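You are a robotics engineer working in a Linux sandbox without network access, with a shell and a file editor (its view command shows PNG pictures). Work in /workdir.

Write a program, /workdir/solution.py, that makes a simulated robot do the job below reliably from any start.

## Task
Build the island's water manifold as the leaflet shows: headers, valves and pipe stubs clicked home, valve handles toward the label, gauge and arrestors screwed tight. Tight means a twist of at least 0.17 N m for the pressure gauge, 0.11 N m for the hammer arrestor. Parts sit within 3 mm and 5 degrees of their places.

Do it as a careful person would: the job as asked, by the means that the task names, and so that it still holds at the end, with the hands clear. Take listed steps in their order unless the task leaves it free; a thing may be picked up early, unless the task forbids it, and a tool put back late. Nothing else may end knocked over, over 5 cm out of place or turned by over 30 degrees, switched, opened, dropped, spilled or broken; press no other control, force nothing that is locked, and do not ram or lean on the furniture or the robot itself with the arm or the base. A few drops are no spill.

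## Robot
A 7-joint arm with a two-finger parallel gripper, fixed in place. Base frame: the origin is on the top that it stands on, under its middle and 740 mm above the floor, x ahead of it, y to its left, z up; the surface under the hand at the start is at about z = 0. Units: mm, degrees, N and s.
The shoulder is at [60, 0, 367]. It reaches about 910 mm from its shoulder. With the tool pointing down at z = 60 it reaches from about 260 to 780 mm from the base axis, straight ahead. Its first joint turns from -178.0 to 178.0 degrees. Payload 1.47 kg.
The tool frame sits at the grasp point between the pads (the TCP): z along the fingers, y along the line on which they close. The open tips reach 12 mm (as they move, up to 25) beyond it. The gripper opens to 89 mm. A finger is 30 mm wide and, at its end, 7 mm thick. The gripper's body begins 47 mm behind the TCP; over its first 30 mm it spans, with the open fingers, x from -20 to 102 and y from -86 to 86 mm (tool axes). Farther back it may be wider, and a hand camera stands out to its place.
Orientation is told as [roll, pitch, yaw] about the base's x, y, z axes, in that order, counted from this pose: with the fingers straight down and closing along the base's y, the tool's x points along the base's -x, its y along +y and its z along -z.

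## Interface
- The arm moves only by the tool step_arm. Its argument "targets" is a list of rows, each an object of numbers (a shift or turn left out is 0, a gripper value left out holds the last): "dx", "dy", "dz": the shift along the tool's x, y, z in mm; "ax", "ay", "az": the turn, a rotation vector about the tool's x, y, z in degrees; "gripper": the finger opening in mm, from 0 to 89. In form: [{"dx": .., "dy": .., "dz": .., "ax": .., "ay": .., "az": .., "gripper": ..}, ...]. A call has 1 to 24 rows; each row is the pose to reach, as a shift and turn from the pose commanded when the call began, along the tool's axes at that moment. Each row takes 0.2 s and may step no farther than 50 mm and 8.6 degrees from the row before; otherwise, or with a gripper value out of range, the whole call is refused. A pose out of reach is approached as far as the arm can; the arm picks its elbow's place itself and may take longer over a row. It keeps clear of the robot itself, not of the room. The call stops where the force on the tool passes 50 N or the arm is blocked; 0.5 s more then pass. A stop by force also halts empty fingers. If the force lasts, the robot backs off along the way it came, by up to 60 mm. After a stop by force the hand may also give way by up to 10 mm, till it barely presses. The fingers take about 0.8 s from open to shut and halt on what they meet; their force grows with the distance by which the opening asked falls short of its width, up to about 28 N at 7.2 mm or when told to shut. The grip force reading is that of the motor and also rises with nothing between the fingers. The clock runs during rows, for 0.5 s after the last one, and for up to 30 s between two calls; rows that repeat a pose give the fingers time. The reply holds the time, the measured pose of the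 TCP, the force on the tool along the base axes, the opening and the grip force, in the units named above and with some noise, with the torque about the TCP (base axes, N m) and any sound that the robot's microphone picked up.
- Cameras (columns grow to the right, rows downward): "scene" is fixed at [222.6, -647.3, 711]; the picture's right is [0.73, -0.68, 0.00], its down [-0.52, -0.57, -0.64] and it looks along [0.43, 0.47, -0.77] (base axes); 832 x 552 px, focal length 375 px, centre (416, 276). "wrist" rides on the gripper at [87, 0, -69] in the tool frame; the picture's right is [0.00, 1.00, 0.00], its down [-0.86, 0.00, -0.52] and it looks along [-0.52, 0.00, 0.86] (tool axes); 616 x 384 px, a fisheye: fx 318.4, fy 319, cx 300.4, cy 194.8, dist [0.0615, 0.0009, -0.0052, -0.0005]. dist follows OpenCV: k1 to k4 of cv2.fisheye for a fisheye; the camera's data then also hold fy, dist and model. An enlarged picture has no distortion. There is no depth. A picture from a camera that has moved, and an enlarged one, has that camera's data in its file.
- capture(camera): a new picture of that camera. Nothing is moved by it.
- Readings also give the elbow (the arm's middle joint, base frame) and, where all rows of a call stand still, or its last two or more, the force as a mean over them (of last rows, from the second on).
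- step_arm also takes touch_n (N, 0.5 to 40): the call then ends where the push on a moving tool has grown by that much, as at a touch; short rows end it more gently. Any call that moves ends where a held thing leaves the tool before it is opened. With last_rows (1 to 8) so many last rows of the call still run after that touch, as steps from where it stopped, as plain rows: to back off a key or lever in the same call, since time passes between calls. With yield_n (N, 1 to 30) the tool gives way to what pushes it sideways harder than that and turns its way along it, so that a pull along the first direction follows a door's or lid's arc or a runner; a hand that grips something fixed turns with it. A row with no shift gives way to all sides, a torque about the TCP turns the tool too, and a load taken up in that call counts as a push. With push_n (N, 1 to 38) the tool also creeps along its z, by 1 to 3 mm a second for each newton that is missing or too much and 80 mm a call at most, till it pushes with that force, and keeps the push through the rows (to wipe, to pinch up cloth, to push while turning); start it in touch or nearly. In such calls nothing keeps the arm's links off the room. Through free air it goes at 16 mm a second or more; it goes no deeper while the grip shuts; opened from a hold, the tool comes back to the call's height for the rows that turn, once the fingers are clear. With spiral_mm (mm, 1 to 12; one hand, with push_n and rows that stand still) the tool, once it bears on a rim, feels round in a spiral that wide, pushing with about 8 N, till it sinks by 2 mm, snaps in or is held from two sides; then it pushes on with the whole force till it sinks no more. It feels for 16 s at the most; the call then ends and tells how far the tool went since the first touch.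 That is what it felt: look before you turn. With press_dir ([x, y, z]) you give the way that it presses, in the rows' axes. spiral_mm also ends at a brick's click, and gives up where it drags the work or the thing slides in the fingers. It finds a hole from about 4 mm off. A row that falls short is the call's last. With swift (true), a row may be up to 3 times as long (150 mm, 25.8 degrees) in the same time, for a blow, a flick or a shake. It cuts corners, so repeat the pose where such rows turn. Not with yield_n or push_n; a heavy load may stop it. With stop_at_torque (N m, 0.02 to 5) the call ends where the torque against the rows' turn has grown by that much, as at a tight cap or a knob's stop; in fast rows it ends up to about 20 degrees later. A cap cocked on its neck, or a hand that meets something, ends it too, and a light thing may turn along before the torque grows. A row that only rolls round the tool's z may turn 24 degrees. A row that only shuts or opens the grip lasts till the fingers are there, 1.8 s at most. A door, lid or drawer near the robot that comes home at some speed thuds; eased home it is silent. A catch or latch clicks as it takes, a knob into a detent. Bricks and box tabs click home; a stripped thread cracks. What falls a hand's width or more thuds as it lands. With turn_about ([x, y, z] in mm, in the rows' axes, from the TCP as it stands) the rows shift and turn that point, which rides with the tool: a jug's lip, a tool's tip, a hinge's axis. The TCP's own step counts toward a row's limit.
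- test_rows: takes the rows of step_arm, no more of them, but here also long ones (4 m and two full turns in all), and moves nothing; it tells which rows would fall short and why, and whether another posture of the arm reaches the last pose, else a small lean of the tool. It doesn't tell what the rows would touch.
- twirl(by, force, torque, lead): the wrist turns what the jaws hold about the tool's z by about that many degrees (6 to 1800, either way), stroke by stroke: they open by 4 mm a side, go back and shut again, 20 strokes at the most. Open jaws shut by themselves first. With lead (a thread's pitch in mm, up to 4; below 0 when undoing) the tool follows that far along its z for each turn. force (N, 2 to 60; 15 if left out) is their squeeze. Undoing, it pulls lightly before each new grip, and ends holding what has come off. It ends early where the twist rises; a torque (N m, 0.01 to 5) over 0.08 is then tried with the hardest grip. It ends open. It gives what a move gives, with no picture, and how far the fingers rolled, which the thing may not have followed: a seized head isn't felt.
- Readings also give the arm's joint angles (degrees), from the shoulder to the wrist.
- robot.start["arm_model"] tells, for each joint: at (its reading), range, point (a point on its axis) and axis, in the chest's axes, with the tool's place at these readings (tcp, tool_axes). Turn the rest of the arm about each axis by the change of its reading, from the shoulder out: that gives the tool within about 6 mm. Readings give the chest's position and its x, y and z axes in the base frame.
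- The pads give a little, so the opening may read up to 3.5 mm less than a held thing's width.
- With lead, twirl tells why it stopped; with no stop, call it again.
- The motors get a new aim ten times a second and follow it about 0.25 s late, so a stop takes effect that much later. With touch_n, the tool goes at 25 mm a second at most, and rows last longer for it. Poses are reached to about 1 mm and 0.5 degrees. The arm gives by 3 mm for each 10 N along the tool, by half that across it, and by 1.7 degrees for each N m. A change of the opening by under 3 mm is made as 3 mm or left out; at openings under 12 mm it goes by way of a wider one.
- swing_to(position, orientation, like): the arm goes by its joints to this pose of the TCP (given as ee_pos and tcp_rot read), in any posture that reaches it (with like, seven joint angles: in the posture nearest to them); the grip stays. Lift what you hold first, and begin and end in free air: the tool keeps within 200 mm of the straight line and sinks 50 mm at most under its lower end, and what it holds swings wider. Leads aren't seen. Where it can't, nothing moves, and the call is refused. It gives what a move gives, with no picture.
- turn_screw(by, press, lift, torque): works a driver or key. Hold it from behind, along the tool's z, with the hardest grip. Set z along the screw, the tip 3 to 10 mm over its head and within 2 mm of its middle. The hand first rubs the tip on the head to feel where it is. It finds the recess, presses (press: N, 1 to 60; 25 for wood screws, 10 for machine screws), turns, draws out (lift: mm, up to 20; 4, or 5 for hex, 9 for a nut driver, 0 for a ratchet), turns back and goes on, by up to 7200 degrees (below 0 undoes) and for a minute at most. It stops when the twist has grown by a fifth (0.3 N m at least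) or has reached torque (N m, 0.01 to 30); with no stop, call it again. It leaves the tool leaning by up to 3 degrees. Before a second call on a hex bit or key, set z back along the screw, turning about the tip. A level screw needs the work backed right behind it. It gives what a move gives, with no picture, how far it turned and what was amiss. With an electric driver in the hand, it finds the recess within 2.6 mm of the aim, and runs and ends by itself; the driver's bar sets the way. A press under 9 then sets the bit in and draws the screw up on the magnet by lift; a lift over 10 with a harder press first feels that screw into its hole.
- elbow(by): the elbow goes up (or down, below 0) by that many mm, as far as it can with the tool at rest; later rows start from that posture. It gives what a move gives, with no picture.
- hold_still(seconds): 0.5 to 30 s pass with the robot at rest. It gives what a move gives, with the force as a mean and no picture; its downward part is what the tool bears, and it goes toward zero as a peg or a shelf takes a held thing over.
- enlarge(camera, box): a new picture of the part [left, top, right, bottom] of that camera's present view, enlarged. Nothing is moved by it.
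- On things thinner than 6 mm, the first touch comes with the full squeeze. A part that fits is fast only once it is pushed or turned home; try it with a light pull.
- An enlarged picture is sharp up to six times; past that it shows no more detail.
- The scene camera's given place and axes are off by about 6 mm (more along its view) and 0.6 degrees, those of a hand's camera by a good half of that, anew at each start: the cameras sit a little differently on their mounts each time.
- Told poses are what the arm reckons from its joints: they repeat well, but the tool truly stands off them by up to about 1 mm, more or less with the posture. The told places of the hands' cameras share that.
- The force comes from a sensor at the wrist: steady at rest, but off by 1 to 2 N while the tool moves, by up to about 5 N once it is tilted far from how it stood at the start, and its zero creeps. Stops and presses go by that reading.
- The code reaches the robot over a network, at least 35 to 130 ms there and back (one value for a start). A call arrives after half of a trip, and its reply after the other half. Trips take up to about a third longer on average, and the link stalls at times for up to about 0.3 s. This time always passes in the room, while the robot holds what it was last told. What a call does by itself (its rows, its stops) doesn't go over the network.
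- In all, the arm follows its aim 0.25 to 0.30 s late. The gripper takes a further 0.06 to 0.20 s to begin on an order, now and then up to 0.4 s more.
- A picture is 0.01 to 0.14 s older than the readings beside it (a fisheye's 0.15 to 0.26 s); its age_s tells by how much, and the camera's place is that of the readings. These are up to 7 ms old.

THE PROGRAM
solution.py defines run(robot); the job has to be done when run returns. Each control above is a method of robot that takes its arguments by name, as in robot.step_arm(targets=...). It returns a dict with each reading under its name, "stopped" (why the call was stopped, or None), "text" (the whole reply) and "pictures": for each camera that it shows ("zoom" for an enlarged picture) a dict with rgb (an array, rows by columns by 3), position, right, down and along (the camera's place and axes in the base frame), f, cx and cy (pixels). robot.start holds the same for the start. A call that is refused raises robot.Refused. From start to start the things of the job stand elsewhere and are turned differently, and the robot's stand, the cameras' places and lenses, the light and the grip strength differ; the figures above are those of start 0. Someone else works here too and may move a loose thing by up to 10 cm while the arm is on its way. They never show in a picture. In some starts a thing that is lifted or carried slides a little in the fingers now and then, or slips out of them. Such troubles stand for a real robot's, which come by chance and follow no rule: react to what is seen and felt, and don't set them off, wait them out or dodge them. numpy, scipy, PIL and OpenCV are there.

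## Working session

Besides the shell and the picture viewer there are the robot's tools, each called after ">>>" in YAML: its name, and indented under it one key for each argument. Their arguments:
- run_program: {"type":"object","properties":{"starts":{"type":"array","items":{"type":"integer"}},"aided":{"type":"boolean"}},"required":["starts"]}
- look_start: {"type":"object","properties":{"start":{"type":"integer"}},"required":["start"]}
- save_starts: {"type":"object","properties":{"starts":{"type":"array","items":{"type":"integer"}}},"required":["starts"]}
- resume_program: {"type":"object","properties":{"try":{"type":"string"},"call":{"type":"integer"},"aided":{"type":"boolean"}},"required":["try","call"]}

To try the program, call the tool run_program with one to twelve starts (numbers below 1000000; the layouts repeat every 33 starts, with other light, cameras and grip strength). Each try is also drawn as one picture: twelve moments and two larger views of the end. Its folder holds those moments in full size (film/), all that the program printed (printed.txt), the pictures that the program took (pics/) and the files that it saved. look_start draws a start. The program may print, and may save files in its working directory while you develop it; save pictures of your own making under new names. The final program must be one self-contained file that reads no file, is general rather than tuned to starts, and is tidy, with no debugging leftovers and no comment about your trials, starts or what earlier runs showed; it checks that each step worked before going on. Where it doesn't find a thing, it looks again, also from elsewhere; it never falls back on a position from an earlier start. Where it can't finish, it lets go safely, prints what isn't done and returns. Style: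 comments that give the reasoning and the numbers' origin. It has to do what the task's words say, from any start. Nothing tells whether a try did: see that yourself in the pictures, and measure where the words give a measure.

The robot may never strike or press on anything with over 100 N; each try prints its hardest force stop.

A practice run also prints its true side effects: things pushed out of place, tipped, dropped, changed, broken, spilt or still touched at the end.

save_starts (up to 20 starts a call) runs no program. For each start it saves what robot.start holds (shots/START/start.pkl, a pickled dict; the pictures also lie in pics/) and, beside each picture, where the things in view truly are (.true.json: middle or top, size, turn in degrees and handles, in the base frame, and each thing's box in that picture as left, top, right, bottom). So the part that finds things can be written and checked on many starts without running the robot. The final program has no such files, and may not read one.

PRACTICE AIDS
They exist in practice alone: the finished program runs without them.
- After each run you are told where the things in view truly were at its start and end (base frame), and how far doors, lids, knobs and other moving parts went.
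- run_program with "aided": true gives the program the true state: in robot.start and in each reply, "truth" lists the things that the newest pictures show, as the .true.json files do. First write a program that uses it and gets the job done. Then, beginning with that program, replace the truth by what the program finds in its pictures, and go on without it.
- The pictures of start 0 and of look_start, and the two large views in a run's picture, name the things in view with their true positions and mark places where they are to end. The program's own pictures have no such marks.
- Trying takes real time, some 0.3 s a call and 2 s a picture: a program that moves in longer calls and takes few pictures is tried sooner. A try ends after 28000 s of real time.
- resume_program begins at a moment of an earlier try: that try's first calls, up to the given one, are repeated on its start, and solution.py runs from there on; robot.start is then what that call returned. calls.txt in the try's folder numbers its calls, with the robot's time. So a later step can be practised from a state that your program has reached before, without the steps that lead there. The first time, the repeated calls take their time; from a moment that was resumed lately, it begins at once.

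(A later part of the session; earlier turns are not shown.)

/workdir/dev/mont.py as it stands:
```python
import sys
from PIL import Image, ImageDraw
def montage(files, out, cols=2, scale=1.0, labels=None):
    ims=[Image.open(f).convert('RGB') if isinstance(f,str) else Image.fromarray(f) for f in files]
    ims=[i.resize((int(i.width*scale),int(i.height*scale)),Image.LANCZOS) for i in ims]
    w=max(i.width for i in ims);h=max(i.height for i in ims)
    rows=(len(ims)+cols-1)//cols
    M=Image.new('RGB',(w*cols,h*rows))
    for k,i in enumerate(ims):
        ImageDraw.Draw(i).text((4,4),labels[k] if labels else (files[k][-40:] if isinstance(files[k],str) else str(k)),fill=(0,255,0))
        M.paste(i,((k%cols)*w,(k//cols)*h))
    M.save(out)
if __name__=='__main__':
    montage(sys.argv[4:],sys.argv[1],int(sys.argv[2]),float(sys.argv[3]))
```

```bash
cd /workdir && ls runs/005_start0/pics/*.png; python3 - <<'E'
from PIL import Image
import sys
sys.path.insert(0,'dev')
from mont import montage
import numpy as np
P='runs/005_start0/pics/'
ims=[np.array(Image.open(P+f'00{i}_zoom.png').convert('RGB').rotate(180)) for i in (6,5,4,3)]
montage(ims,'/tmp/a.png',2,1.5)
montage([P+f for f in ('002_wrist.png','008_wrist.png','009_zoom.png','011_wrist.png','012_zoom.png','014_wrist.png')],'/tmp/b.png',2,1.3)
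E
```

```text
runs/005_start0/pics/000_scene.png
runs/005_start0/pics/000_wrist.png
runs/005_start0/pics/002_wrist.png
runs/005_start0/pics/003_zoom.png
runs/005_start0/pics/004_zoom.png
runs/005_start0/pics/005_zoom.png
runs/005_start0/pics/006_zoom.png
runs/005_start0/pics/009_wrist.png
runs/005_start0/pics/010_zoom.png
runs/005_start0/pics/012_wrist.png
runs/005_start0/pics/013_zoom.png
runs/005_start0/pics/016_wrist.png
runs/005_start0/pics/018_wrist.png
runs/005_start0/pics/019_zoom.png
runs/005_start0/pics/020_zoom.pngTraceback (most recent call last):
  File "<stdin>", line 9, in <module>
  File "/workdir/dev/mont.py", line 4, in montage
    ims=[Image.open(f).convert('RGB') if isinstance(f,str) else Image.fromarray(f) for f in files]
         ~~~~~~~~~~^^^
    fp = builtins.open(filename, "rb")
FileNotFoundError: [Errno 2] No such file or directory: 'runs/005_start0/pics/008_wrist.png'
```

View /tmp/a.png

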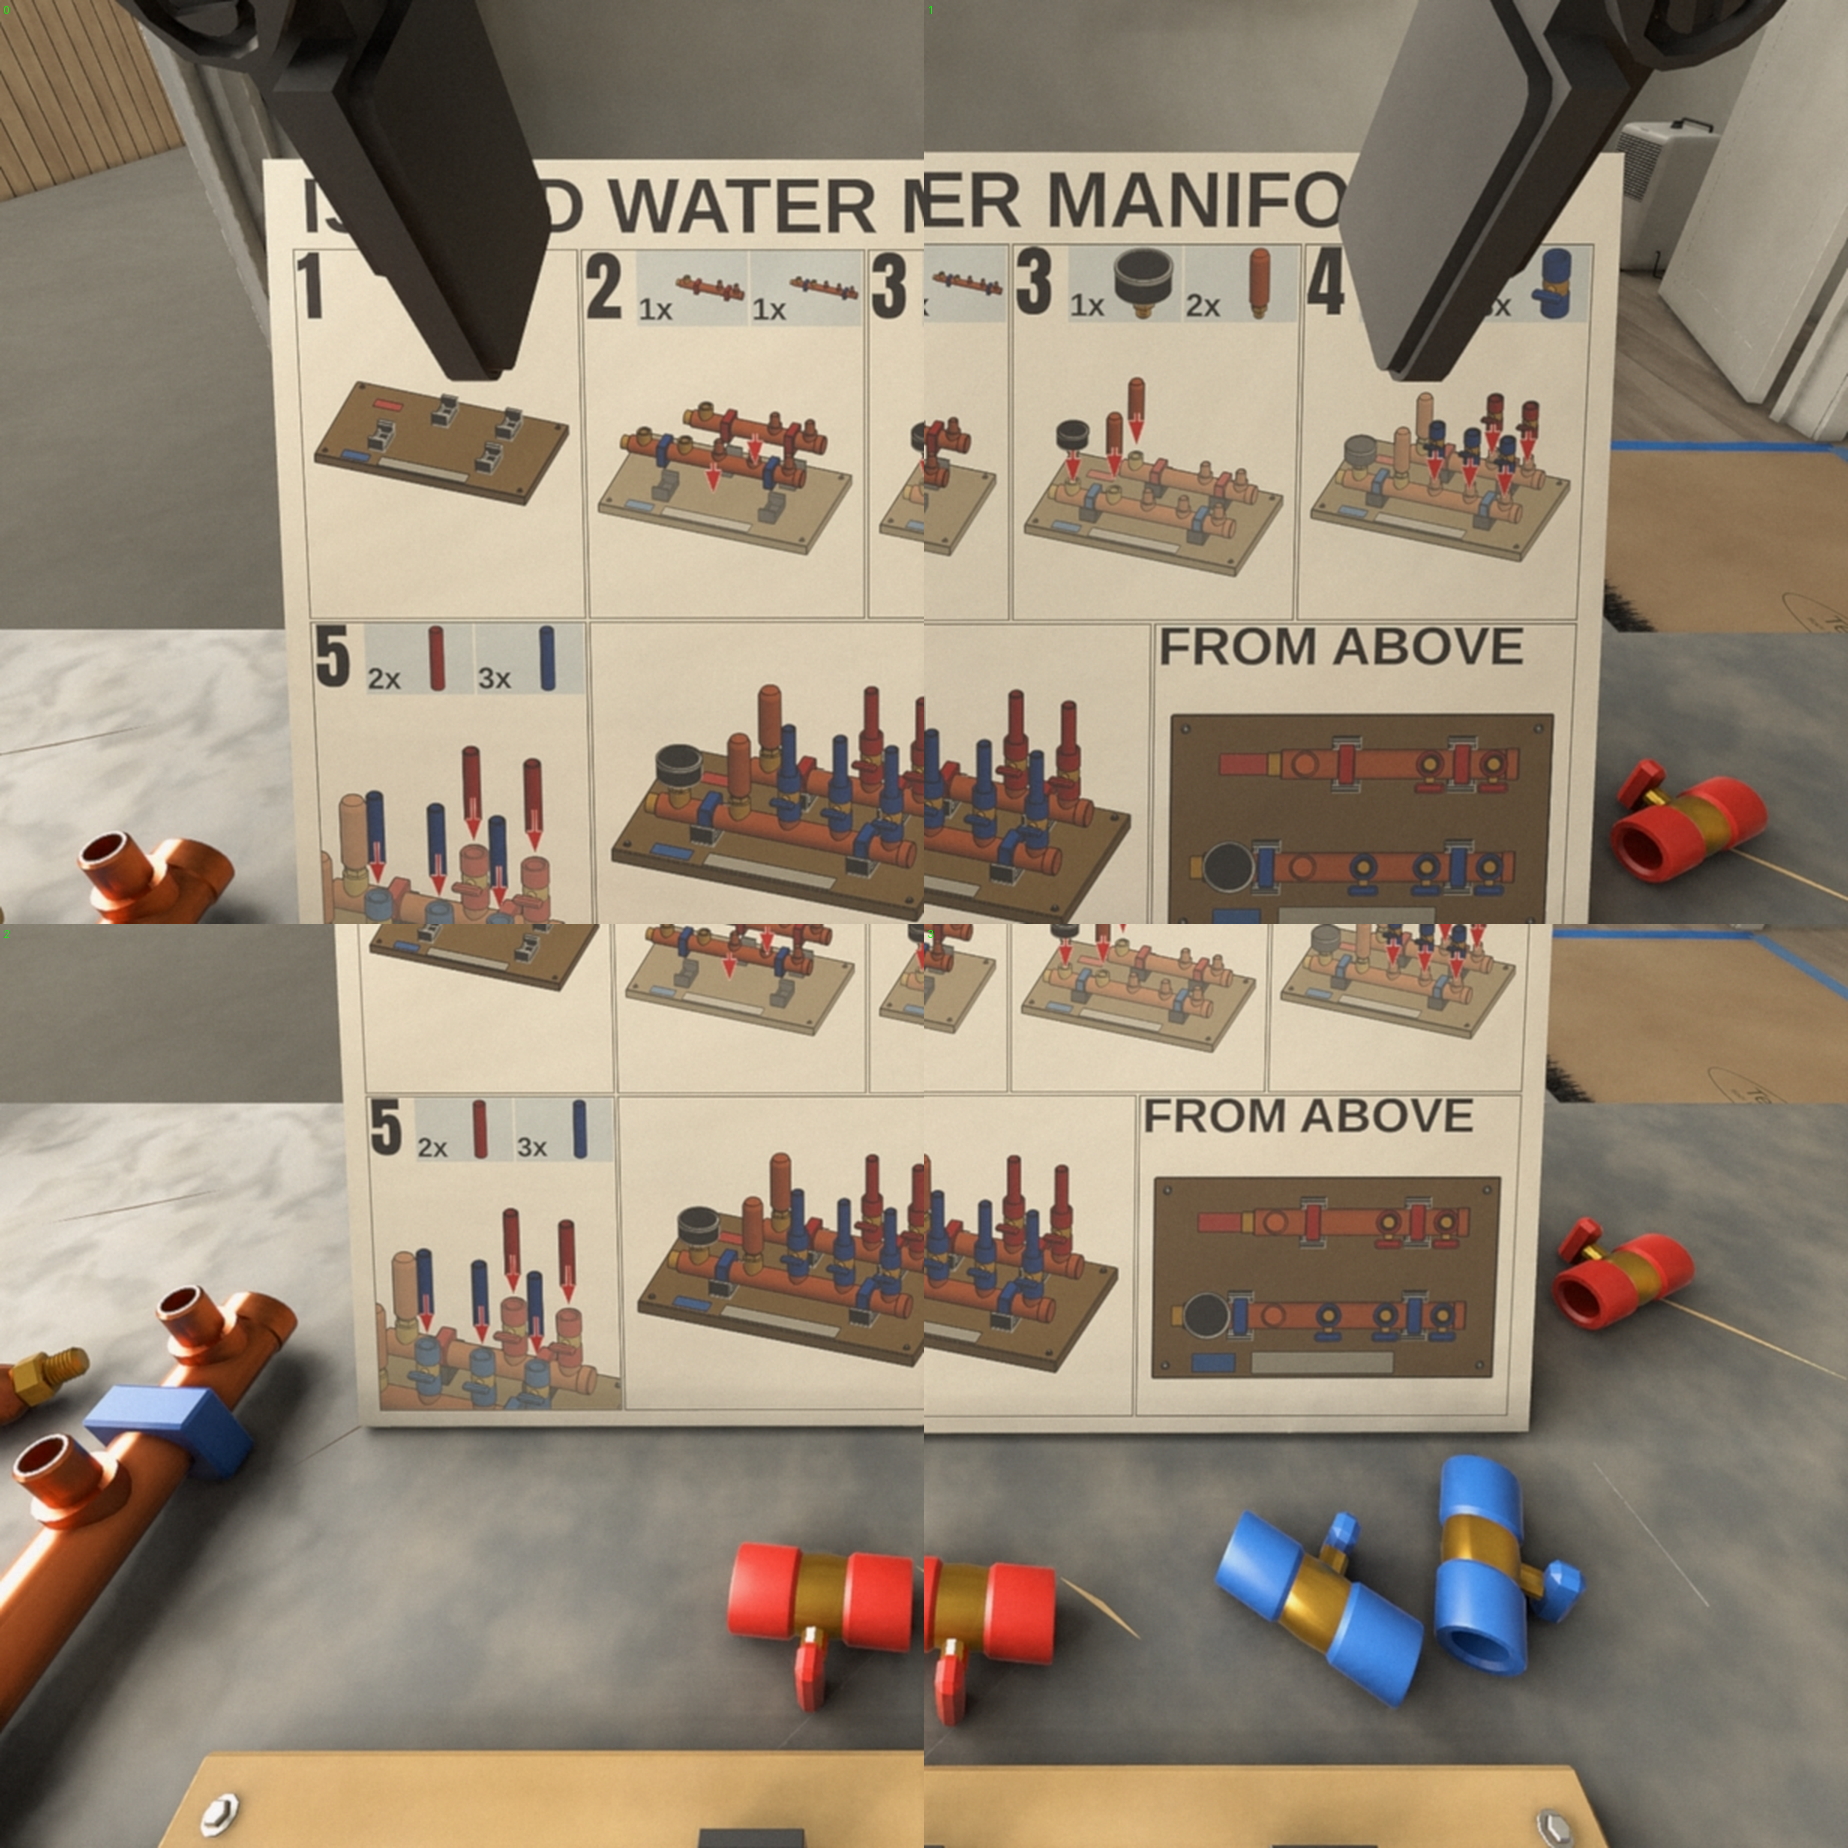

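View /tmp/b.png

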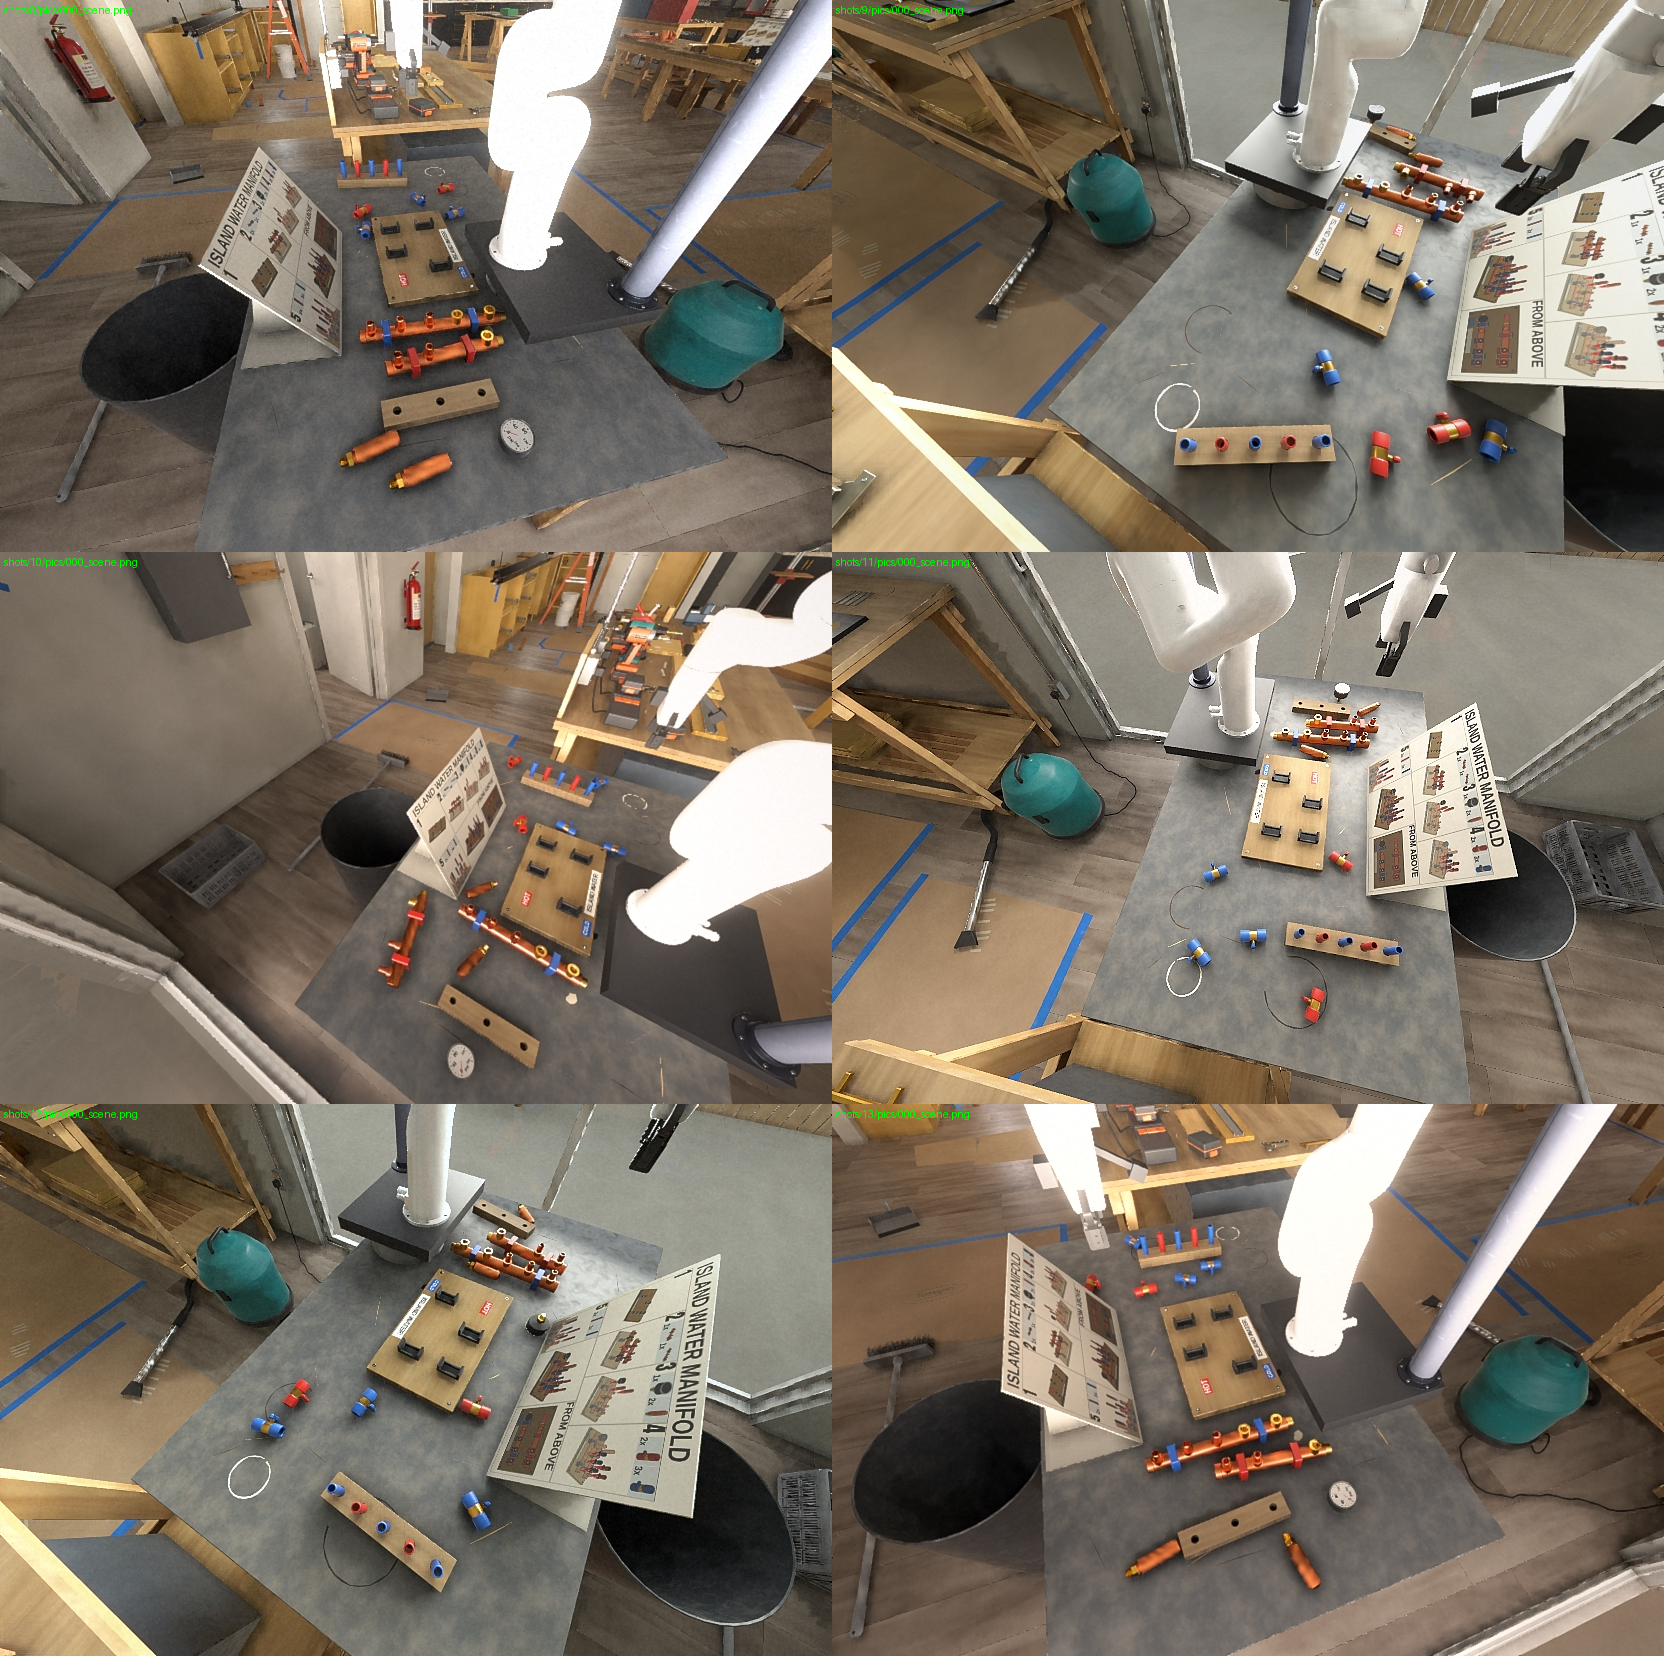

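```bash
cd /workdir && python3 dev/mont.py /tmp/b.png 3 1 runs/005_start0/pics/{009_wrist,012_wrist,018_wrist,010_zoom,013_zoom,019_zoom}.png; cat runs/005_start0/pics/{009_wrist,010_zoom,003_zoom,019_zoom}.json
```

```text
{"position": [251.0, -151.7, 299.1], "right": [-0.0004, 1.0, -0.0026], "down": [0.9943, 0.0007, 0.1067], "along": [0.1067, -0.0025, -0.9943], "f": 318.4, "cx": 300.4, "cy": 194.8, "fy": 319.0, "dist": [0.0615, 0.0009, -0.0052, -0.0005], "model": "fisheye", "age_s": 0.23}{"position": [251.0, -151.6, 299.1], "right": [-0.0005, 1.0, -0.0026], "down": [0.9943, 0.0008, 0.1068], "along": [0.1068, -0.0025, -0.9943], "f": 590.5, "cx": 308.7, "cy": 350.2, "age_s": 0.211}{"position": [291.8, -127.5, 326.5], "right": [-0.0002, 1.0, 0.0047], "down": [0.5597, -0.0038, 0.8287], "along": [0.8287, 0.0027, -0.5597], "f": 542.4, "cx": 559.4, "cy": 555.4, "age_s": 0.215}{"position": [200.5, -292.1, 178.7], "right": [0.0558, 0.9983, -0.0123], "down": [0.8729, -0.0427, 0.4861], "along": [0.4848, -0.0379, -0.8738], "f": 919.2, "cx": 309.0, "cy": 371.1, "age_s": 0.223}
```

View /tmp/b.png

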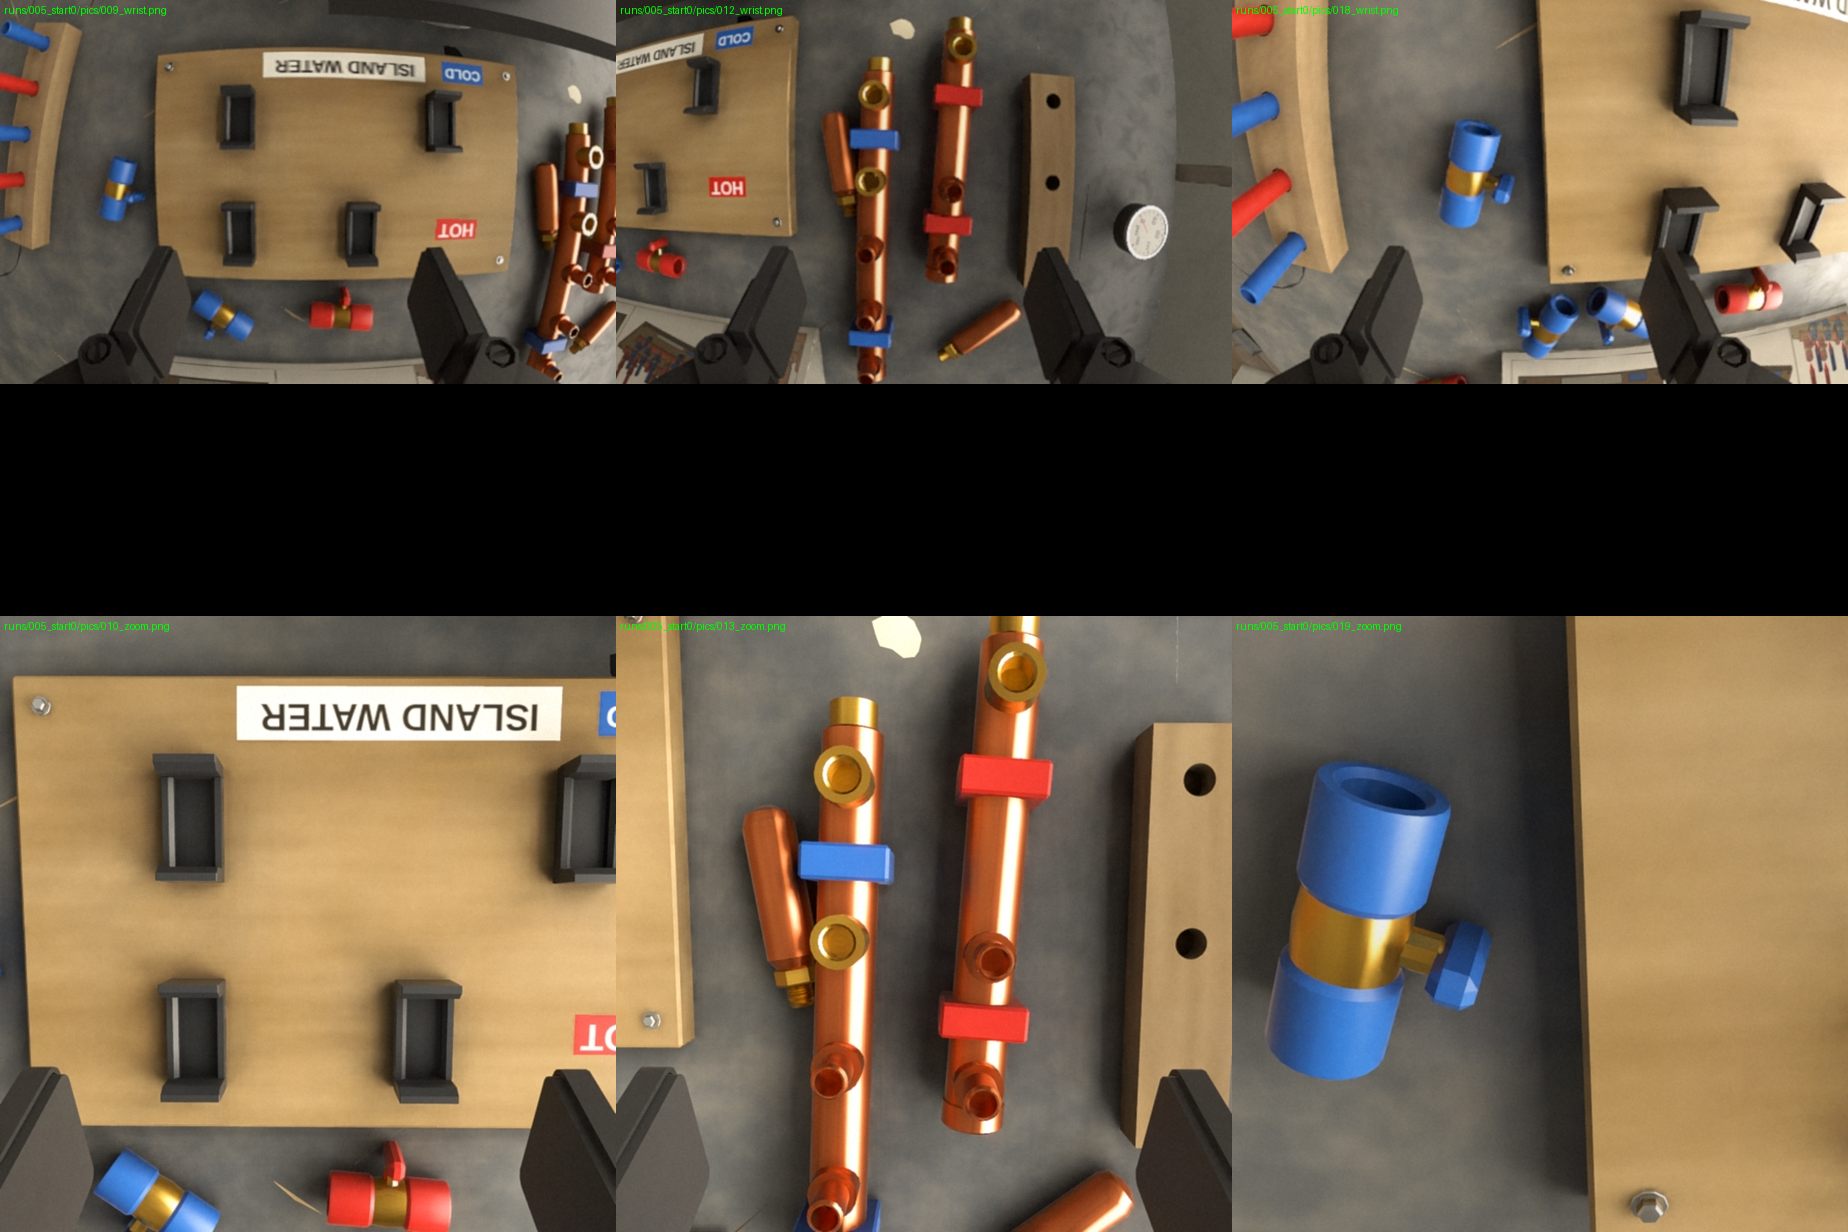

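```bash
cd /workdir && cat > dev/kin0.py <<'E'
import pickle, numpy as np
from scipy.spatial.transform import Rotation as Rot
np.set_printoptions(precision=2,suppress=True,linewidth=150)
def home(m):
    P=np.array(m['point']);A=np.array(m['axis']);A/=np.linalg.norm(A,axis=1)[:,None];t=np.array(m['tcp']);R=np.array(m['tool_axes']).T
    for i in range(7):
        Q=Rot.from_rotvec(-np.radians(m['at'][i])*A[i]).as_matrix()
        P[i+1:]=(P[i+1:]-P[i])@Q.T+P[i];A[i+1:]=A[i+1:]@Q.T;t=Q@(t-P[i])+P[i];R=Q@R
    return P,A,t,R
for s in (0,1,7,21):
    d=pickle.load(open(f'shots/{s}/start.pkl','rb'))
    P,A,t,R=home(d['arm_model'])
    print(np.c_[P,A],t,R,d['arm_model']['range'][1],d['chest position'],d['chest axes'],sep='\n') if s in(0,7) else print(P[2:].ravel(),t)
for s in range(0,36,3):
    d=pickle.load(open(f'shots/{s}/start.pkl','rb'));w=d['pictures']['wrist']
    R0=np.diag([-1.,1,-1]);R=Rot.from_euler('xyz',d['tcp_rot'],degrees=True).as_matrix()@R0
    print(s,R.T@(w['position']-d['ee_pos']),R.T@w['along'],R.T@w['right'],w['f'],w['fy'],w['cx'],w['cy'],w['dist'],w['rgb'].shape,d['joint angles'],d['width'])
E
python3 dev/kin0.py
```

```text
[[ 60.     0.     0.     0.     0.     1.  ]
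 [ 60.     0.     0.     0.     1.     0.  ]
 [ 60.03  -0.01 292.97  -0.    -0.     1.  ]
 [112.51   0.03 293.    -0.     1.     0.  ]
 [ 35.     0.02 635.47   0.    -0.     1.  ]
 [ 35.     0.02 635.47   0.     1.     0.  ]
 [-41.06  -0.04 732.49  -0.    -0.     1.  ]]
[-41.09  -0.   882.29]
[[-1.  0. -0.]
 [-0. -1. -0.]
 [-0. -0.  1.]]
[-116.0, 118.0]
[-0.2, 0.0, 366.9]
[[1.0, -0.0002, 0.0], [0.0002, 1.0, 0.0], [0.0, 0.0, 1.0]]
[ 59.96   0.04 292.97 112.37   0.02 293.03  34.81  -0.02 635.55  34.81  -0.02 635.55 -41.28   0.03 732.46] [-41.3    0.07 882.26]
[[ 60.     0.     0.     0.     0.     1.  ]
 [ 60.     0.     0.    -0.     1.     0.  ]
 [ 60.03   0.02 293.03  -0.     0.     1.  ]
 [112.44  -0.01 293.01   0.     1.    -0.  ]
 [ 34.87  -0.01 635.56  -0.     0.     1.  ]
 [ 34.87  -0.01 635.56  -0.     1.    -0.  ]
 [-41.12   0.08 732.56   0.     0.     1.  ]]
[-41.05   0.08 882.36]
[[-1.  0.  0.]
 [-0. -1.  0.]
 [ 0.  0.  1.]]
[-116.0, 118.0]
[0.1, -0.1, 367.0]
[[1.0, 0.0004, 0.0], [-0.0004, 1.0, 0.0], [0.0, 0.0, 1.0]]
[ 60.05   0.05 292.99 112.59  -0.02 292.99  35.14   0.   635.45  35.14   0.   635.45 -40.91  -0.05 732.41] [-40.96  -0.02 882.21]
0 [ 86.8  -1.1 -69.5] [-0.52  0.    0.86] [-0.  1. -0.] 318.4 319.0 300.4 194.8 [ 0.06  0.   -0.01 -0.  ] (384, 616, 3) [62.2, -32.9, -32.0, 137.6, -17.6, 72.0, -139.8] 88.7
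3 [ 85.8   1.1 -69.1] [-0.52 -0.    0.86] [-0.  1.  0.] 318.4 319.0 300.4 194.8 [ 0.06  0.   -0.01 -0.  ] (384, 616, 3) [-85.1, -5.1, 2.3, 121.3, 0.2, 63.8, 97.0] 88.8
6 [ 87.08   1.6  -69.05] [-0.52 -0.    0.86] [0. 1. 0.] 318.4 319.0 300.4 194.8 [ 0.06  0.   -0.01 -0.  ] (384, 616, 3) [-10.2, 1.0, -9.1, 124.0, 0.2, 54.9, 160.6] 88.8
9 [ 87.2   -0.77 -69.3 ] [-0.52  0.    0.86] [-0.  1. -0.] 318.4 319.0 300.4 194.8 [ 0.06  0.   -0.01 -0.  ] (384, 616, 3) [-59.9, -17.4, 26.7, 137.2, 9.0, 58.7, 141.1] 88.7
12 [ 87.7   0.7 -69.5] [-0.52  0.    0.86] [ 0.  1. -0.] 318.4 319.0 300.4 194.8 [ 0.06  0.   -0.01 -0.  ] (384, 616, 3) [62.1, -20.9, -53.0, 130.6, -18.5, 63.6, -160.5] 88.8
15 [ 86.   -0.5 -69.2] [-0.52 -0.    0.86] [-0.  1.  0.] 318.4 319.0 300.4 194.8 [ 0.06  0.   -0.01 -0.  ] (384, 616, 3) [-59.3, -29.7, 5.4, 143.5, 2.9, 66.2, 124.2] 88.7
18 [ 87.6    0.13 -69.6 ] [-0.52  0.    0.86] [0. 1. 0.] 318.4 319.0 300.4 194.8 [ 0.06  0.   -0.01 -0.  ] (384, 616, 3) [-30.1, 8.5, 46.8, 122.0, -7.9, 52.5, -158.9] 88.8
21 [ 86.08  -0.82 -68.15] [-0.52 -0.    0.86] [0. 1. 0.] 318.4 319.0 300.4 194.8 [ 0.06  0.   -0.01 -0.  ] (384, 616, 3) [85.7, -37.9, -68.1, 119.6, -35.7, 79.0, -149.6] 89.0
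24 [ 88.3   0.4 -69.3] [-0.52 -0.    0.85] [-0.  1.  0.] 318.4 319.0 300.4 194.8 [ 0.06  0.   -0.01 -0.  ] (384, 616, 3) [-83.9, 6.7, -2.8, 116.3, 0.4, 57.0, 93.0] 88.7
27 [ 86.8   0.8 -69.4] [-0.52 -0.    0.86] [0. 1. 0.] 318.4 319.0 300.4 194.8 [ 0.06  0.   -0.01 -0.  ] (384, 616, 3) [-47.9, -12.4, 18.8, 129.6, 4.5, 62.2, 148.4] 88.8
30 [ 86.98   0.9  -69.15] [-0.52  0.    0.86] [ 0.  1. -0.] 318.4 319.0 300.4 194.8 [ 0.06  0.   -0.01 -0.  ] (384, 616, 3) [-3.8, 6.0, -17.3, 121.4, 2.3, 52.8, 157.6] 88.8
33 [ 87.8   0.  -69.3] [-0.52 -0.    0.86] [-0.  1.  0.] 318.4 319.0 300.4 194.8 [ 0.06  0.   -0.01 -0.  ] (384, 616, 3) [-45.7, -28.9, 5.2, 147.0, 2.8, 61.8, 137.6] 88.7
```

```bash
cd /workdir && cat > dev/core0.py <<'E'
import numpy as np, cv2
from scipy.spatial.transform import Rotation as Rot
X,Y,Z=np.eye(3)
R0=np.diag([-1.,1,-1])
def unit(v):
    v=np.asarray(v,float); return v/np.linalg.norm(v,axis=-1,keepdims=True)
def turn(axis,deg): return Rot.from_rotvec(np.asarray(axis,float)*np.radians(deg)).as_matrix()
def rot_of(rpy): return Rot.from_euler('xyz',rpy,degrees=True).as_matrix()@R0
def rpy_of(R): return Rot.from_matrix(R@R0).as_euler('xyz',degrees=True)
def tool(z,x):
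    z=unit(z); x=unit(np.asarray(x,float)-z*(z@x)); return np.c_[x,np.cross(z,x),z]
def az(d): return np.array([np.cos(np.radians(d)),np.sin(np.radians(d)),0])
SH=np.array([60.,0,367])
UP=np.array([52.5,0,293.]);FORE=np.array([-77.5,0,342.5]);WR=np.array([-76,0,246.8])
LIM=np.array([[-175.0, 175.0], [-116.0, 118.0], [-175.0, 175.0], [-3.0, 181.0], [-175.0, 175.0], [-95.0, 178.0], [-175.0, 175.0]])
def rz(a):
    c,s=np.cos(a),np.sin(a);M=np.zeros(np.shape(a)+(3,3));M[...,0,0]=M[...,1,1]=c;M[...,1,0]=s;M[...,0,1]=-s;M[...,2,2]=1;return M
def ry(a):
    c,s=np.cos(a),np.sin(a);M=np.zeros(np.shape(a)+(3,3));M[...,0,0]=M[...,2,2]=c;M[...,0,2]=s;M[...,2,0]=-s;M[...,1,1]=1;return M
def fk(q):
    a=np.radians(q).T
    A=rz(a[0])@ry(a[1])@rz(a[2]); E=SH+A@UP
    B=A@ry(a[3]); W=E+B@FORE
    C=B@rz(a[4])@ry(a[5])
    return W+C@WR, C@rz(a[6]+np.pi), E, W
def ik(p,R,j7=np.arange(-172.,173,4)):
    a7=np.radians(j7); C=R@rz(-a7-np.pi); W=p-C@WR; d=W-SH; L=np.linalg.norm(d,axis=1)
    lu,lf=np.linalg.norm(UP),np.linalg.norm(FORE)
    c=(L**2-lu**2-lf**2)/(2*lu*lf)
    a4=np.arccos(np.clip(c,-1,1))+np.arctan2(UP[0],UP[2])-np.arctan2(FORE[0],FORE[2])
    loc=unit(UP+ry(a4)@FORE); f=ry(a4)@Z          # in the upper arm's frame
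    side=np.cross(Y,loc); fa=(f*loc).sum(1); fb=(f*side).sum(1)
    u=d/L[:,None]; y6=C[:,:,1]; ya=(y6*u).sum(1); e1=y6-ya[:,None]*u; n=np.linalg.norm(e1,axis=1)+1e-9; e1/=n[:,None]; e2=np.cross(u,e1)
    k=-fa*ya/(fb*n); ok=(abs(c)<1)&(abs(k)<1); out=[]
    for sg in (1,-1):
        s=k[:,None]*e1+sg*np.sqrt(np.clip(1-k*k,0,1))[:,None]*e2
        A=np.stack([u,s,np.cross(u,s)],2)@np.stack([loc,side,np.cross(loc,side)],1)
        D=(A@ry(a4)).transpose(0,2,1)@C
        a5=np.arctan2(-D[:,0,1],D[:,1,1]); a6=np.arctan2(-D[:,2,0],D[:,2,2])
        for t in (1,-1):
            a2=t*np.arccos(np.clip(A[:,2,2],-1,1)); a1=np.arctan2(t*A[:,1,2],t*A[:,0,2]); a3=np.arctan2(t*A[:,2,1],-t*A[:,2,0])
            out.append(np.degrees(np.c_[a1,a2,a3,a4,a5,a6,a7])[ok])
    q=np.vstack(out)
    return q[((q>LIM[:,0]+1)&(q<LIM[:,1]-1)).all(1)]
def best_q(p,R,near=None):
    q=ik(np.array(p,float),R,np.arange(-172.,173,1))
    if not len(q): return None
    m=np.minimum(q-LIM[:,0],LIM[:,1]-q)
    cost=(q[:,2]/40)**2+(q[:,4]/90)**2+(np.clip(25-m,0,None)**2).sum(1)/100
    return q[np.argmin(cost)]
class Arm:
    def __init__(s,robot):
        s.robot=robot; s.note(robot.start)
    def note(s,r):
        s.last=r; s.p=np.array(r['ee_pos']); s.R=rot_of(r['tcp_rot']); s.q=np.array(r['joint angles'])
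        return r
    def swing(s,p,R):
        q=best_q(p,R)
        r=s.note(s.robot.swing_to(position=[float(v) for v in p],orientation=[float(v) for v in rpy_of(R)],like=[float(v) for v in q]))
        print('want',q.round(1),'got',s.q,'t',r['t'])
        return r
    def go(s,p,R=None,grip=None,step=45,turn=8,hold=0,**kw):
        R=s.R if R is None else R; p=np.array(p,float)
        for _ in range(5):
            d=s.R.T@(p-s.p); w=Rot.from_matrix(s.R.T@R).as_rotvec(degrees=True)
            n=int(max(1,np.ceil(np.linalg.norm(d)/step),np.ceil(np.linalg.norm(w)/turn)))
            rows=[dict(zip(('dx','dy','dz','ax','ay','az'),map(float,np.r_[d,w]*min(1,(i+1)/n)))) for i in range(min(n+hold,24))]
            if grip is not None:
                for r in rows: r['gripper']=grip
            r=s.note(s.robot.step_arm(targets=rows,**kw))
            if n<=24 or r['stopped']: break
        return r
    def rows(s,rows,**kw): return s.note(s.robot.step_arm(targets=rows,**kw))
    def grip(s,w): return s.rows([{'gripper':w}])
    def show(s,tag=''):
        r=s.last
        print(tag,{k:v for k,v in r.items() if k not in('text','truth','pictures','chest position','chest axes','arm_model','elbow',"joints allow a turn about the tool's z of") and v is not None})
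    def view(s,target,azi,elev,dist):
        """camera at dist from target, seen from azimuth azi and elevation elev"""
        back=az(azi)*np.cos(np.radians(elev))+Z*np.sin(np.radians(elev))
        along=-back; right=np.cross(Z,az(azi))*-1; down=np.cross(along,right)
        M=np.c_[[0,1,0],[-.856,0,-.517],[-.517,0,.856]]
        R=Rot.from_matrix(np.c_[right,down,along]@M.T).as_matrix()
        return np.array(target)+back*dist-R@[87,0,-69],R
    def zoom(s,half=80,c=(300,170)):
        return s.robot.enlarge(camera='wrist',box=[c[0]-half,c[1]-half,c[0]+half,c[1]+half])
E
python3 - <<'E'
import sys,pickle; sys.path.insert(0,'dev')
from core0 import *
import time
for s in range(0,33,5):
    d=pickle.load(open(f'shots/{s}/start.pkl','rb')); q=np.array(d['arm_model']['at'])
    p,R,E,W=fk(q); print((p-d['ee_pos']).round(2),rpy_of(R).round(2),(E-d['elbow']).round(1))
t=time.time();Q=ik(p,R);print(time.time()-t,len(Q),abs(fk(Q)[0]-p).max(),abs(fk(Q)[1]-R).max())
class A(Arm):
    def __init__(s):pass
a=A()
for azi in (0,90,180,-90):
    p,R=a.view([270,-150,18],azi,65,260); print(p.round(),R[:,2].round(2),R[:,0].round(2),best_q(p,R))
E
```

```text
[-0.   -0.08  0.09] [ 0.02 -0.01 -0.03] [-0.2  0.2  0.1]
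[ 0.18  0.2  -0.14] [ 0.04 -0.03  0.01] [0.6 0.  0.2]
[ 0.11  0.16 -0.08] [-0.02 -0.02 -0.02] [-0.3 -0.1  0. ]
[0.07 0.04 0.01] [-0.02 -0.02  0.  ] [0.3 0.5 0.1]
[ 0.17  0.27 -0.07] [-0.05  0.01  0.02] [ 0.  -0.3 -0.4]
[-0.06  0.2   0.23] [ 0.01 -0.01  0.09] [ 0.2 -0.1 -0.2]
[0.11 0.01 0.02] [ 0.01 -0.08  0.05] [0.3 0.  0. ]
0.0006895065307617188 86 4.035180779737857e-06 7.862013847457008e-09
[ 301. -150.  176.] [ 0.11  0.   -0.99] [0.99 0.   0.11] [-35.89040916 -23.43854569   3.35178816 169.65468579   9.63889109
  28.92501224 -41.        ]
[ 270. -119.  176.] [ 0.    0.11 -0.99] [-0.    0.99  0.11] [ -36.22210564  -27.78529056    3.89540488  170.1766722    10.56838992
   41.37867861 -131.        ]
[ 239. -150.  176.] [-0.11  0.   -0.99] [-0.99  0.    0.11] [-35.35916978 -28.44447597  -2.33015967 170.31112744  -7.05680587
  43.214637   148.        ]
[ 270. -181.  176.] [ 0.   -0.11 -0.99] [-0.   -0.99  0.11] [-35.93759621 -24.18880558  -3.35120817 169.7087683  -11.92582136
  31.11813469  61.        ]
```

```bash
cd /workdir && cat dev/core0.py > solution.py; cat >> solution.py <<'E'
def run(robot):
    a=Arm(robot)
    # the hand from the scene camera
    cam=robot.start['pictures']['scene']
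    def px(p):
        d=np.array(p)-cam['position']; return cam['cx']+cam['f']*(d@cam['right'])/(d@cam['along']),cam['cy']+cam['f']*(d@cam['down'])/(d@cam['along'])
    P=np.array([430,-330,330.]); d=P-cam['position']; d[2]=0; d=unit(d)
    for x in (np.cross(Z,d),-d):
        R=tool(-Z,x)
        a.swing(P,R); a.go(P,R,grip=89,hold=3); a.show()
        u,v=px(P+[0,0,90])
        robot.enlarge(camera='scene',box=[int(u-130),max(0,int(v-120)),int(u+130),int(v+100)])
    u,v=px(P+[0,0,20])
    for w in (89,50,28,0):
        a.grip(w); a.show()
        robot.enlarge(camera='scene',box=[int(u-70),int(v-50),int(u+70),int(v+40)])
        robot.capture(camera='wrist')
    a.grip(89)
    for azi,el,dist in ((0,65,260),(90,65,260),(180,65,260),(-90,65,260),(0,85,330),(-90,45,240)):
        p,R=a.view([265,-150,18],azi,el,dist)
        a.swing(p,R); a.go(p,R,hold=2); a.show()
        robot.capture(camera='wrist')
        a.zoom(150,(300,160))
    for T,views in (([355,150,30],((-90,60,260),(90,60,260),(180,65,250))),([281,221,30],((90,45,230),(0,70,240))),([353,407,25],((0,35,190),(-90,70,200))),([464,254,13],((0,70,190),(120,70,190))),([280,-329,14],((-20,45,170),(160,55,170),(-110,80,170))),([216,-450,60],((80,50,220),))):
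        for azi,el,dist in views:
            p,R=a.view(T,azi,el,dist)
            if best_q(p,R) is None: print('no',T,azi); continue
            a.go(a.p+[0,0,80]); a.swing(p+[0,0,80],R); a.go(p,R,hold=2); a.show()
            a.zoom(185 if dist>210 else 70,(300,194))
E
```

```text
(no output)
```

>>> run_program:
  starts: [0]

```text
start 0: the program ran to its end; ended at 123 s after 95 calls; force stops 0; side effects: none; picture: runs/006_start0/film.png
truly, at the start (base frame, mm): cold header middle [355.0, 150.0, 31.0], turned -2.0 degrees; hot header middle [281.0, 221.0, 31.0], turned -4.0 degrees; hammer arrestor middle [294.0, 121.0, 12.0], turned -80.0 degrees; hammer arrestor middle [464.0, 254.0, 13.0], turned -53.0 degrees; pressure gauge middle [353.0, 407.0, 26.0], turned -11.0 degrees; blue valve middle [415.0, -298.0, 13.0], turned 64.0 degrees; blue valve middle [280.0, -329.0, 13.0], turned -110.0 degrees; blue valve middle [412.0, -233.0, 13.0], turned 144.0 degrees; red valve middle [543.0, -411.0, 13.0], turned -157.0 degrees; red valve middle [396.0, -110.0, 13.0], turned -5.0 degrees; blue pipe stub middle [118.0, -429.0, 48.0], turned -102.0 degrees; blue pipe stub middle [216.0, -450.0, 48.0], turned -102.0 degrees; blue pipe stub middle [314.0, -471.0, 48.0], turned -102.0 degrees; red pipe stub middle [167.0, -439.0, 48.0], turned -102.0 degrees; red pipe stub middle [265.0, -460.0, 48.0], turned -102.0 degrees; gauge holder middle [310.0, 315.0, 12.0], turned -90.0 degrees
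truly, at the end (base frame, mm): cold header middle [355.0, 150.0, 31.0], turned -2.0 degrees; hot header middle [281.0, 221.0, 31.0], turned -4.0 degrees; hammer arrestor middle [294.0, 121.0, 12.0], turned -80.0 degrees; hammer arrestor middle [464.0, 254.0, 13.0], turned -53.0 degrees; pressure gauge middle [353.0, 407.0, 26.0], turned -11.0 degrees; blue valve middle [415.0, -298.0, 13.0], turned 64.0 degrees; blue valve middle [280.0, -329.0, 13.0], turned -110.0 degrees; blue valve middle [412.0, -233.0, 13.0], turned 144.0 degrees; red valve middle [543.0, -411.0, 13.0], turned -157.0 degrees; red valve middle [396.0, -110.0, 13.0], turned -5.0 degrees; blue pipe stub middle [118.0, -429.0, 48.0], turned -102.0 degrees; blue pipe stub middle [216.0, -450.0, 48.0], turned -102.0 degrees; blue pipe stub middle [314.0, -471.0, 48.0], turned -102.0 degrees; red pipe stub middle [167.0, -439.0, 48.0], turned -102.0 degrees; red pipe stub middle [265.0, -460.0, 48.0], turned -102.0 degrees; pipe holder middle [216.0, -450.0, 15.0], turned -102.0 degrees
, 'force': [-0.2, 0.0, 0.1], 'mean force': [-0.02, 0.4, -0.25], 'torque': [0.01, -0.03, 0.0], 'width': 88.7, 'gripper_force': 0.0, 'joint angles': [59.5, 29.6, -2.9, 110.4, -6.1, 49.6, 151.5]}
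want [ 36.1   8.1  -2.1 135.8 -12.9  27.5  45. ] got [ 34.2   8.1  -0.2 135.7 -13.3  27.7  45.2] t 88.1
 {'t': 89.5, 'ee_pos': [456.9, 253.2, 106.6], 'tcp_rot': [0.1, 11.1, -179.9], 'force': [-0.2, 0.1, 0.0], 'mean force': [0.15, 0.27, -0.22], 'torque': [-0.01, -0.04, -0.01], 'width': 88.7, 'gripper_force': 0.1, 'joint angles': [35.8, 20.6, -3.2, 136.0, -19.3, 15.0, 51.0]}
want [  28.4   13.6   -1.   125.2   16.8   43.  -105. ] got [  25.7   13.5    1.8  125.4   16.1   42.7 -104.6] t 94.4
 {'t': 95.8, 'ee_pos': [467.6, 248.1, 107.0], 'tcp_rot': [-0.1, 10.8, -60.1], 'force': [-0.2, -0.2, 0.3], 'mean force': [0.16, 0.21, -0.21], 'torque': [0.01, -0.04, -0.01], 'width': 88.7, 'gripper_force': 0.2, 'joint angles': [25.0, 24.3, 3.4, 126.0, 18.3, 31.5, -107.5]}
want [-50.6  12.   -0.9 129.2  -9.   51.  -25. ] got [-48.5  12.   -2.9 129.1  -8.6  51.2 -25.4] t 100.1
 {'t': 101.5, 'ee_pos': [298.3, -335.4, 87.2], 'tcp_rot': [0.0, -13.8, 160.1], 'force': [-0.1, 0.3, 0.2], 'mean force': [0.27, -0.17, -0.19], 'torque': [-0.05, -0.02, 0.01], 'width': 88.7, 'gripper_force': 0.0, 'joint angles': [-48.2, 23.5, -3.6, 129.9, -9.3, 38.8, -23.8]}
want [ -29.5   26.9  -38.3  115.5 -151.8  -43.4  -65. ] got [ -30.5   26.4  -36.9  115.5 -152.5  -43.1  -64.6] t 107.0
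 {'t': 108.4, 'ee_pos': [273.8, -326.7, 89.8], 'tcp_rot': [0.0, -3.8, -20.3], 'force': [-0.2, 0.2, 0.4], 'mean force': [0.15, 0.01, -0.36], 'torque': [-0.02, -0.02, 0.0], 'width': 88.7, 'gripper_force': 0.0, 'joint angles': [-37.9, 35.3, -29.6, 117.1, -143.8, -33.7, -72.8]}
want [-55.8  -1.9   7.3 152.4 -45.3  26.1 102. ] got [-41.   -1.7  -7.3 152.2 -45.8  26.8 102.8] t 113.6
 {'t': 115.0, 'ee_pos': [289.0, -304.6, 85.5], 'tcp_rot': [0.1, 21.3, 70.4], 'force': [0.0, 0.1, 0.1], 'mean force': [-0.01, 0.05, -0.43], 'torque': [-0.01, -0.02, 0.0], 'width': 88.7, 'gripper_force': 0.1, 'joint angles': [-40.0, 15.5, -11.9, 147.6, -69.1, 15.9, 125.3]}
want [ -68.7   -5.1    2.4  137.7   -7.3   40.2 -141. ] got [ -61.5   -5.1   -4.8  137.7   -8.1   40.3 -140.6] t 121.6
 {'t': 123.0, 'ee_pos': [224.3, -405.6, 173.7], 'tcp_rot': [0.1, -8.8, -99.9], 'force': [-0.1, 0.4, 0.2], 'mean force': [0.1, -0.01, -0.09], 'torque': [-0.06, -0.02, 0.0], 'width': 88.7, 'gripper_force': 0.1, 'joint angles': [-61.1, 5.4, -5.8, 141.6, -9.6, 25.9, -138.5]}
```

```bash
cd /workdir; P=runs/006_start0/pics; ls $P/*.png | xargs -n1 basename | tr '\n' ' '; grep -o "'width': [0-9.]*" runs/006_start0/printed.txt | head -6 | tr '\n' ' '; F=($(ls $P/*zoom.png)); python3 dev/mont.py /tmp/a.png 2 1 ${F[0]} ${F[1]}; python3 dev/mont.py /tmp/b.png 2 0.8 ${F[2]} ${F[3]} ${F[4]} ${F[5]}
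```

```text
000_scene.png 000_wrist.png 003_zoom.png 007_zoom.png 009_zoom.png 010_wrist.png 012_zoom.png 013_wrist.png 016_zoom.png 017_wrist.png 019_zoom.png 020_wrist.png 025_wrist.png 026_zoom.png 030_wrist.png 031_zoom.png 035_wrist.png 036_zoom.png 040_wrist.png 041_zoom.png 044_wrist.png 045_zoom.png 049_wrist.png 050_zoom.png 055_zoom.png 060_zoom.png 065_zoom.png 070_zoom.png 075_zoom.png 079_zoom.png 084_zoom.png 089_zoom.png 095_zoom.png 100_zoom.png 105_zoom.png 110_zoom.png 115_zoom.png 'width': 88.7 'width': 88.7 'width': 88.7 'width': 50.0 'width': 28.1 'width': 0.0 
```

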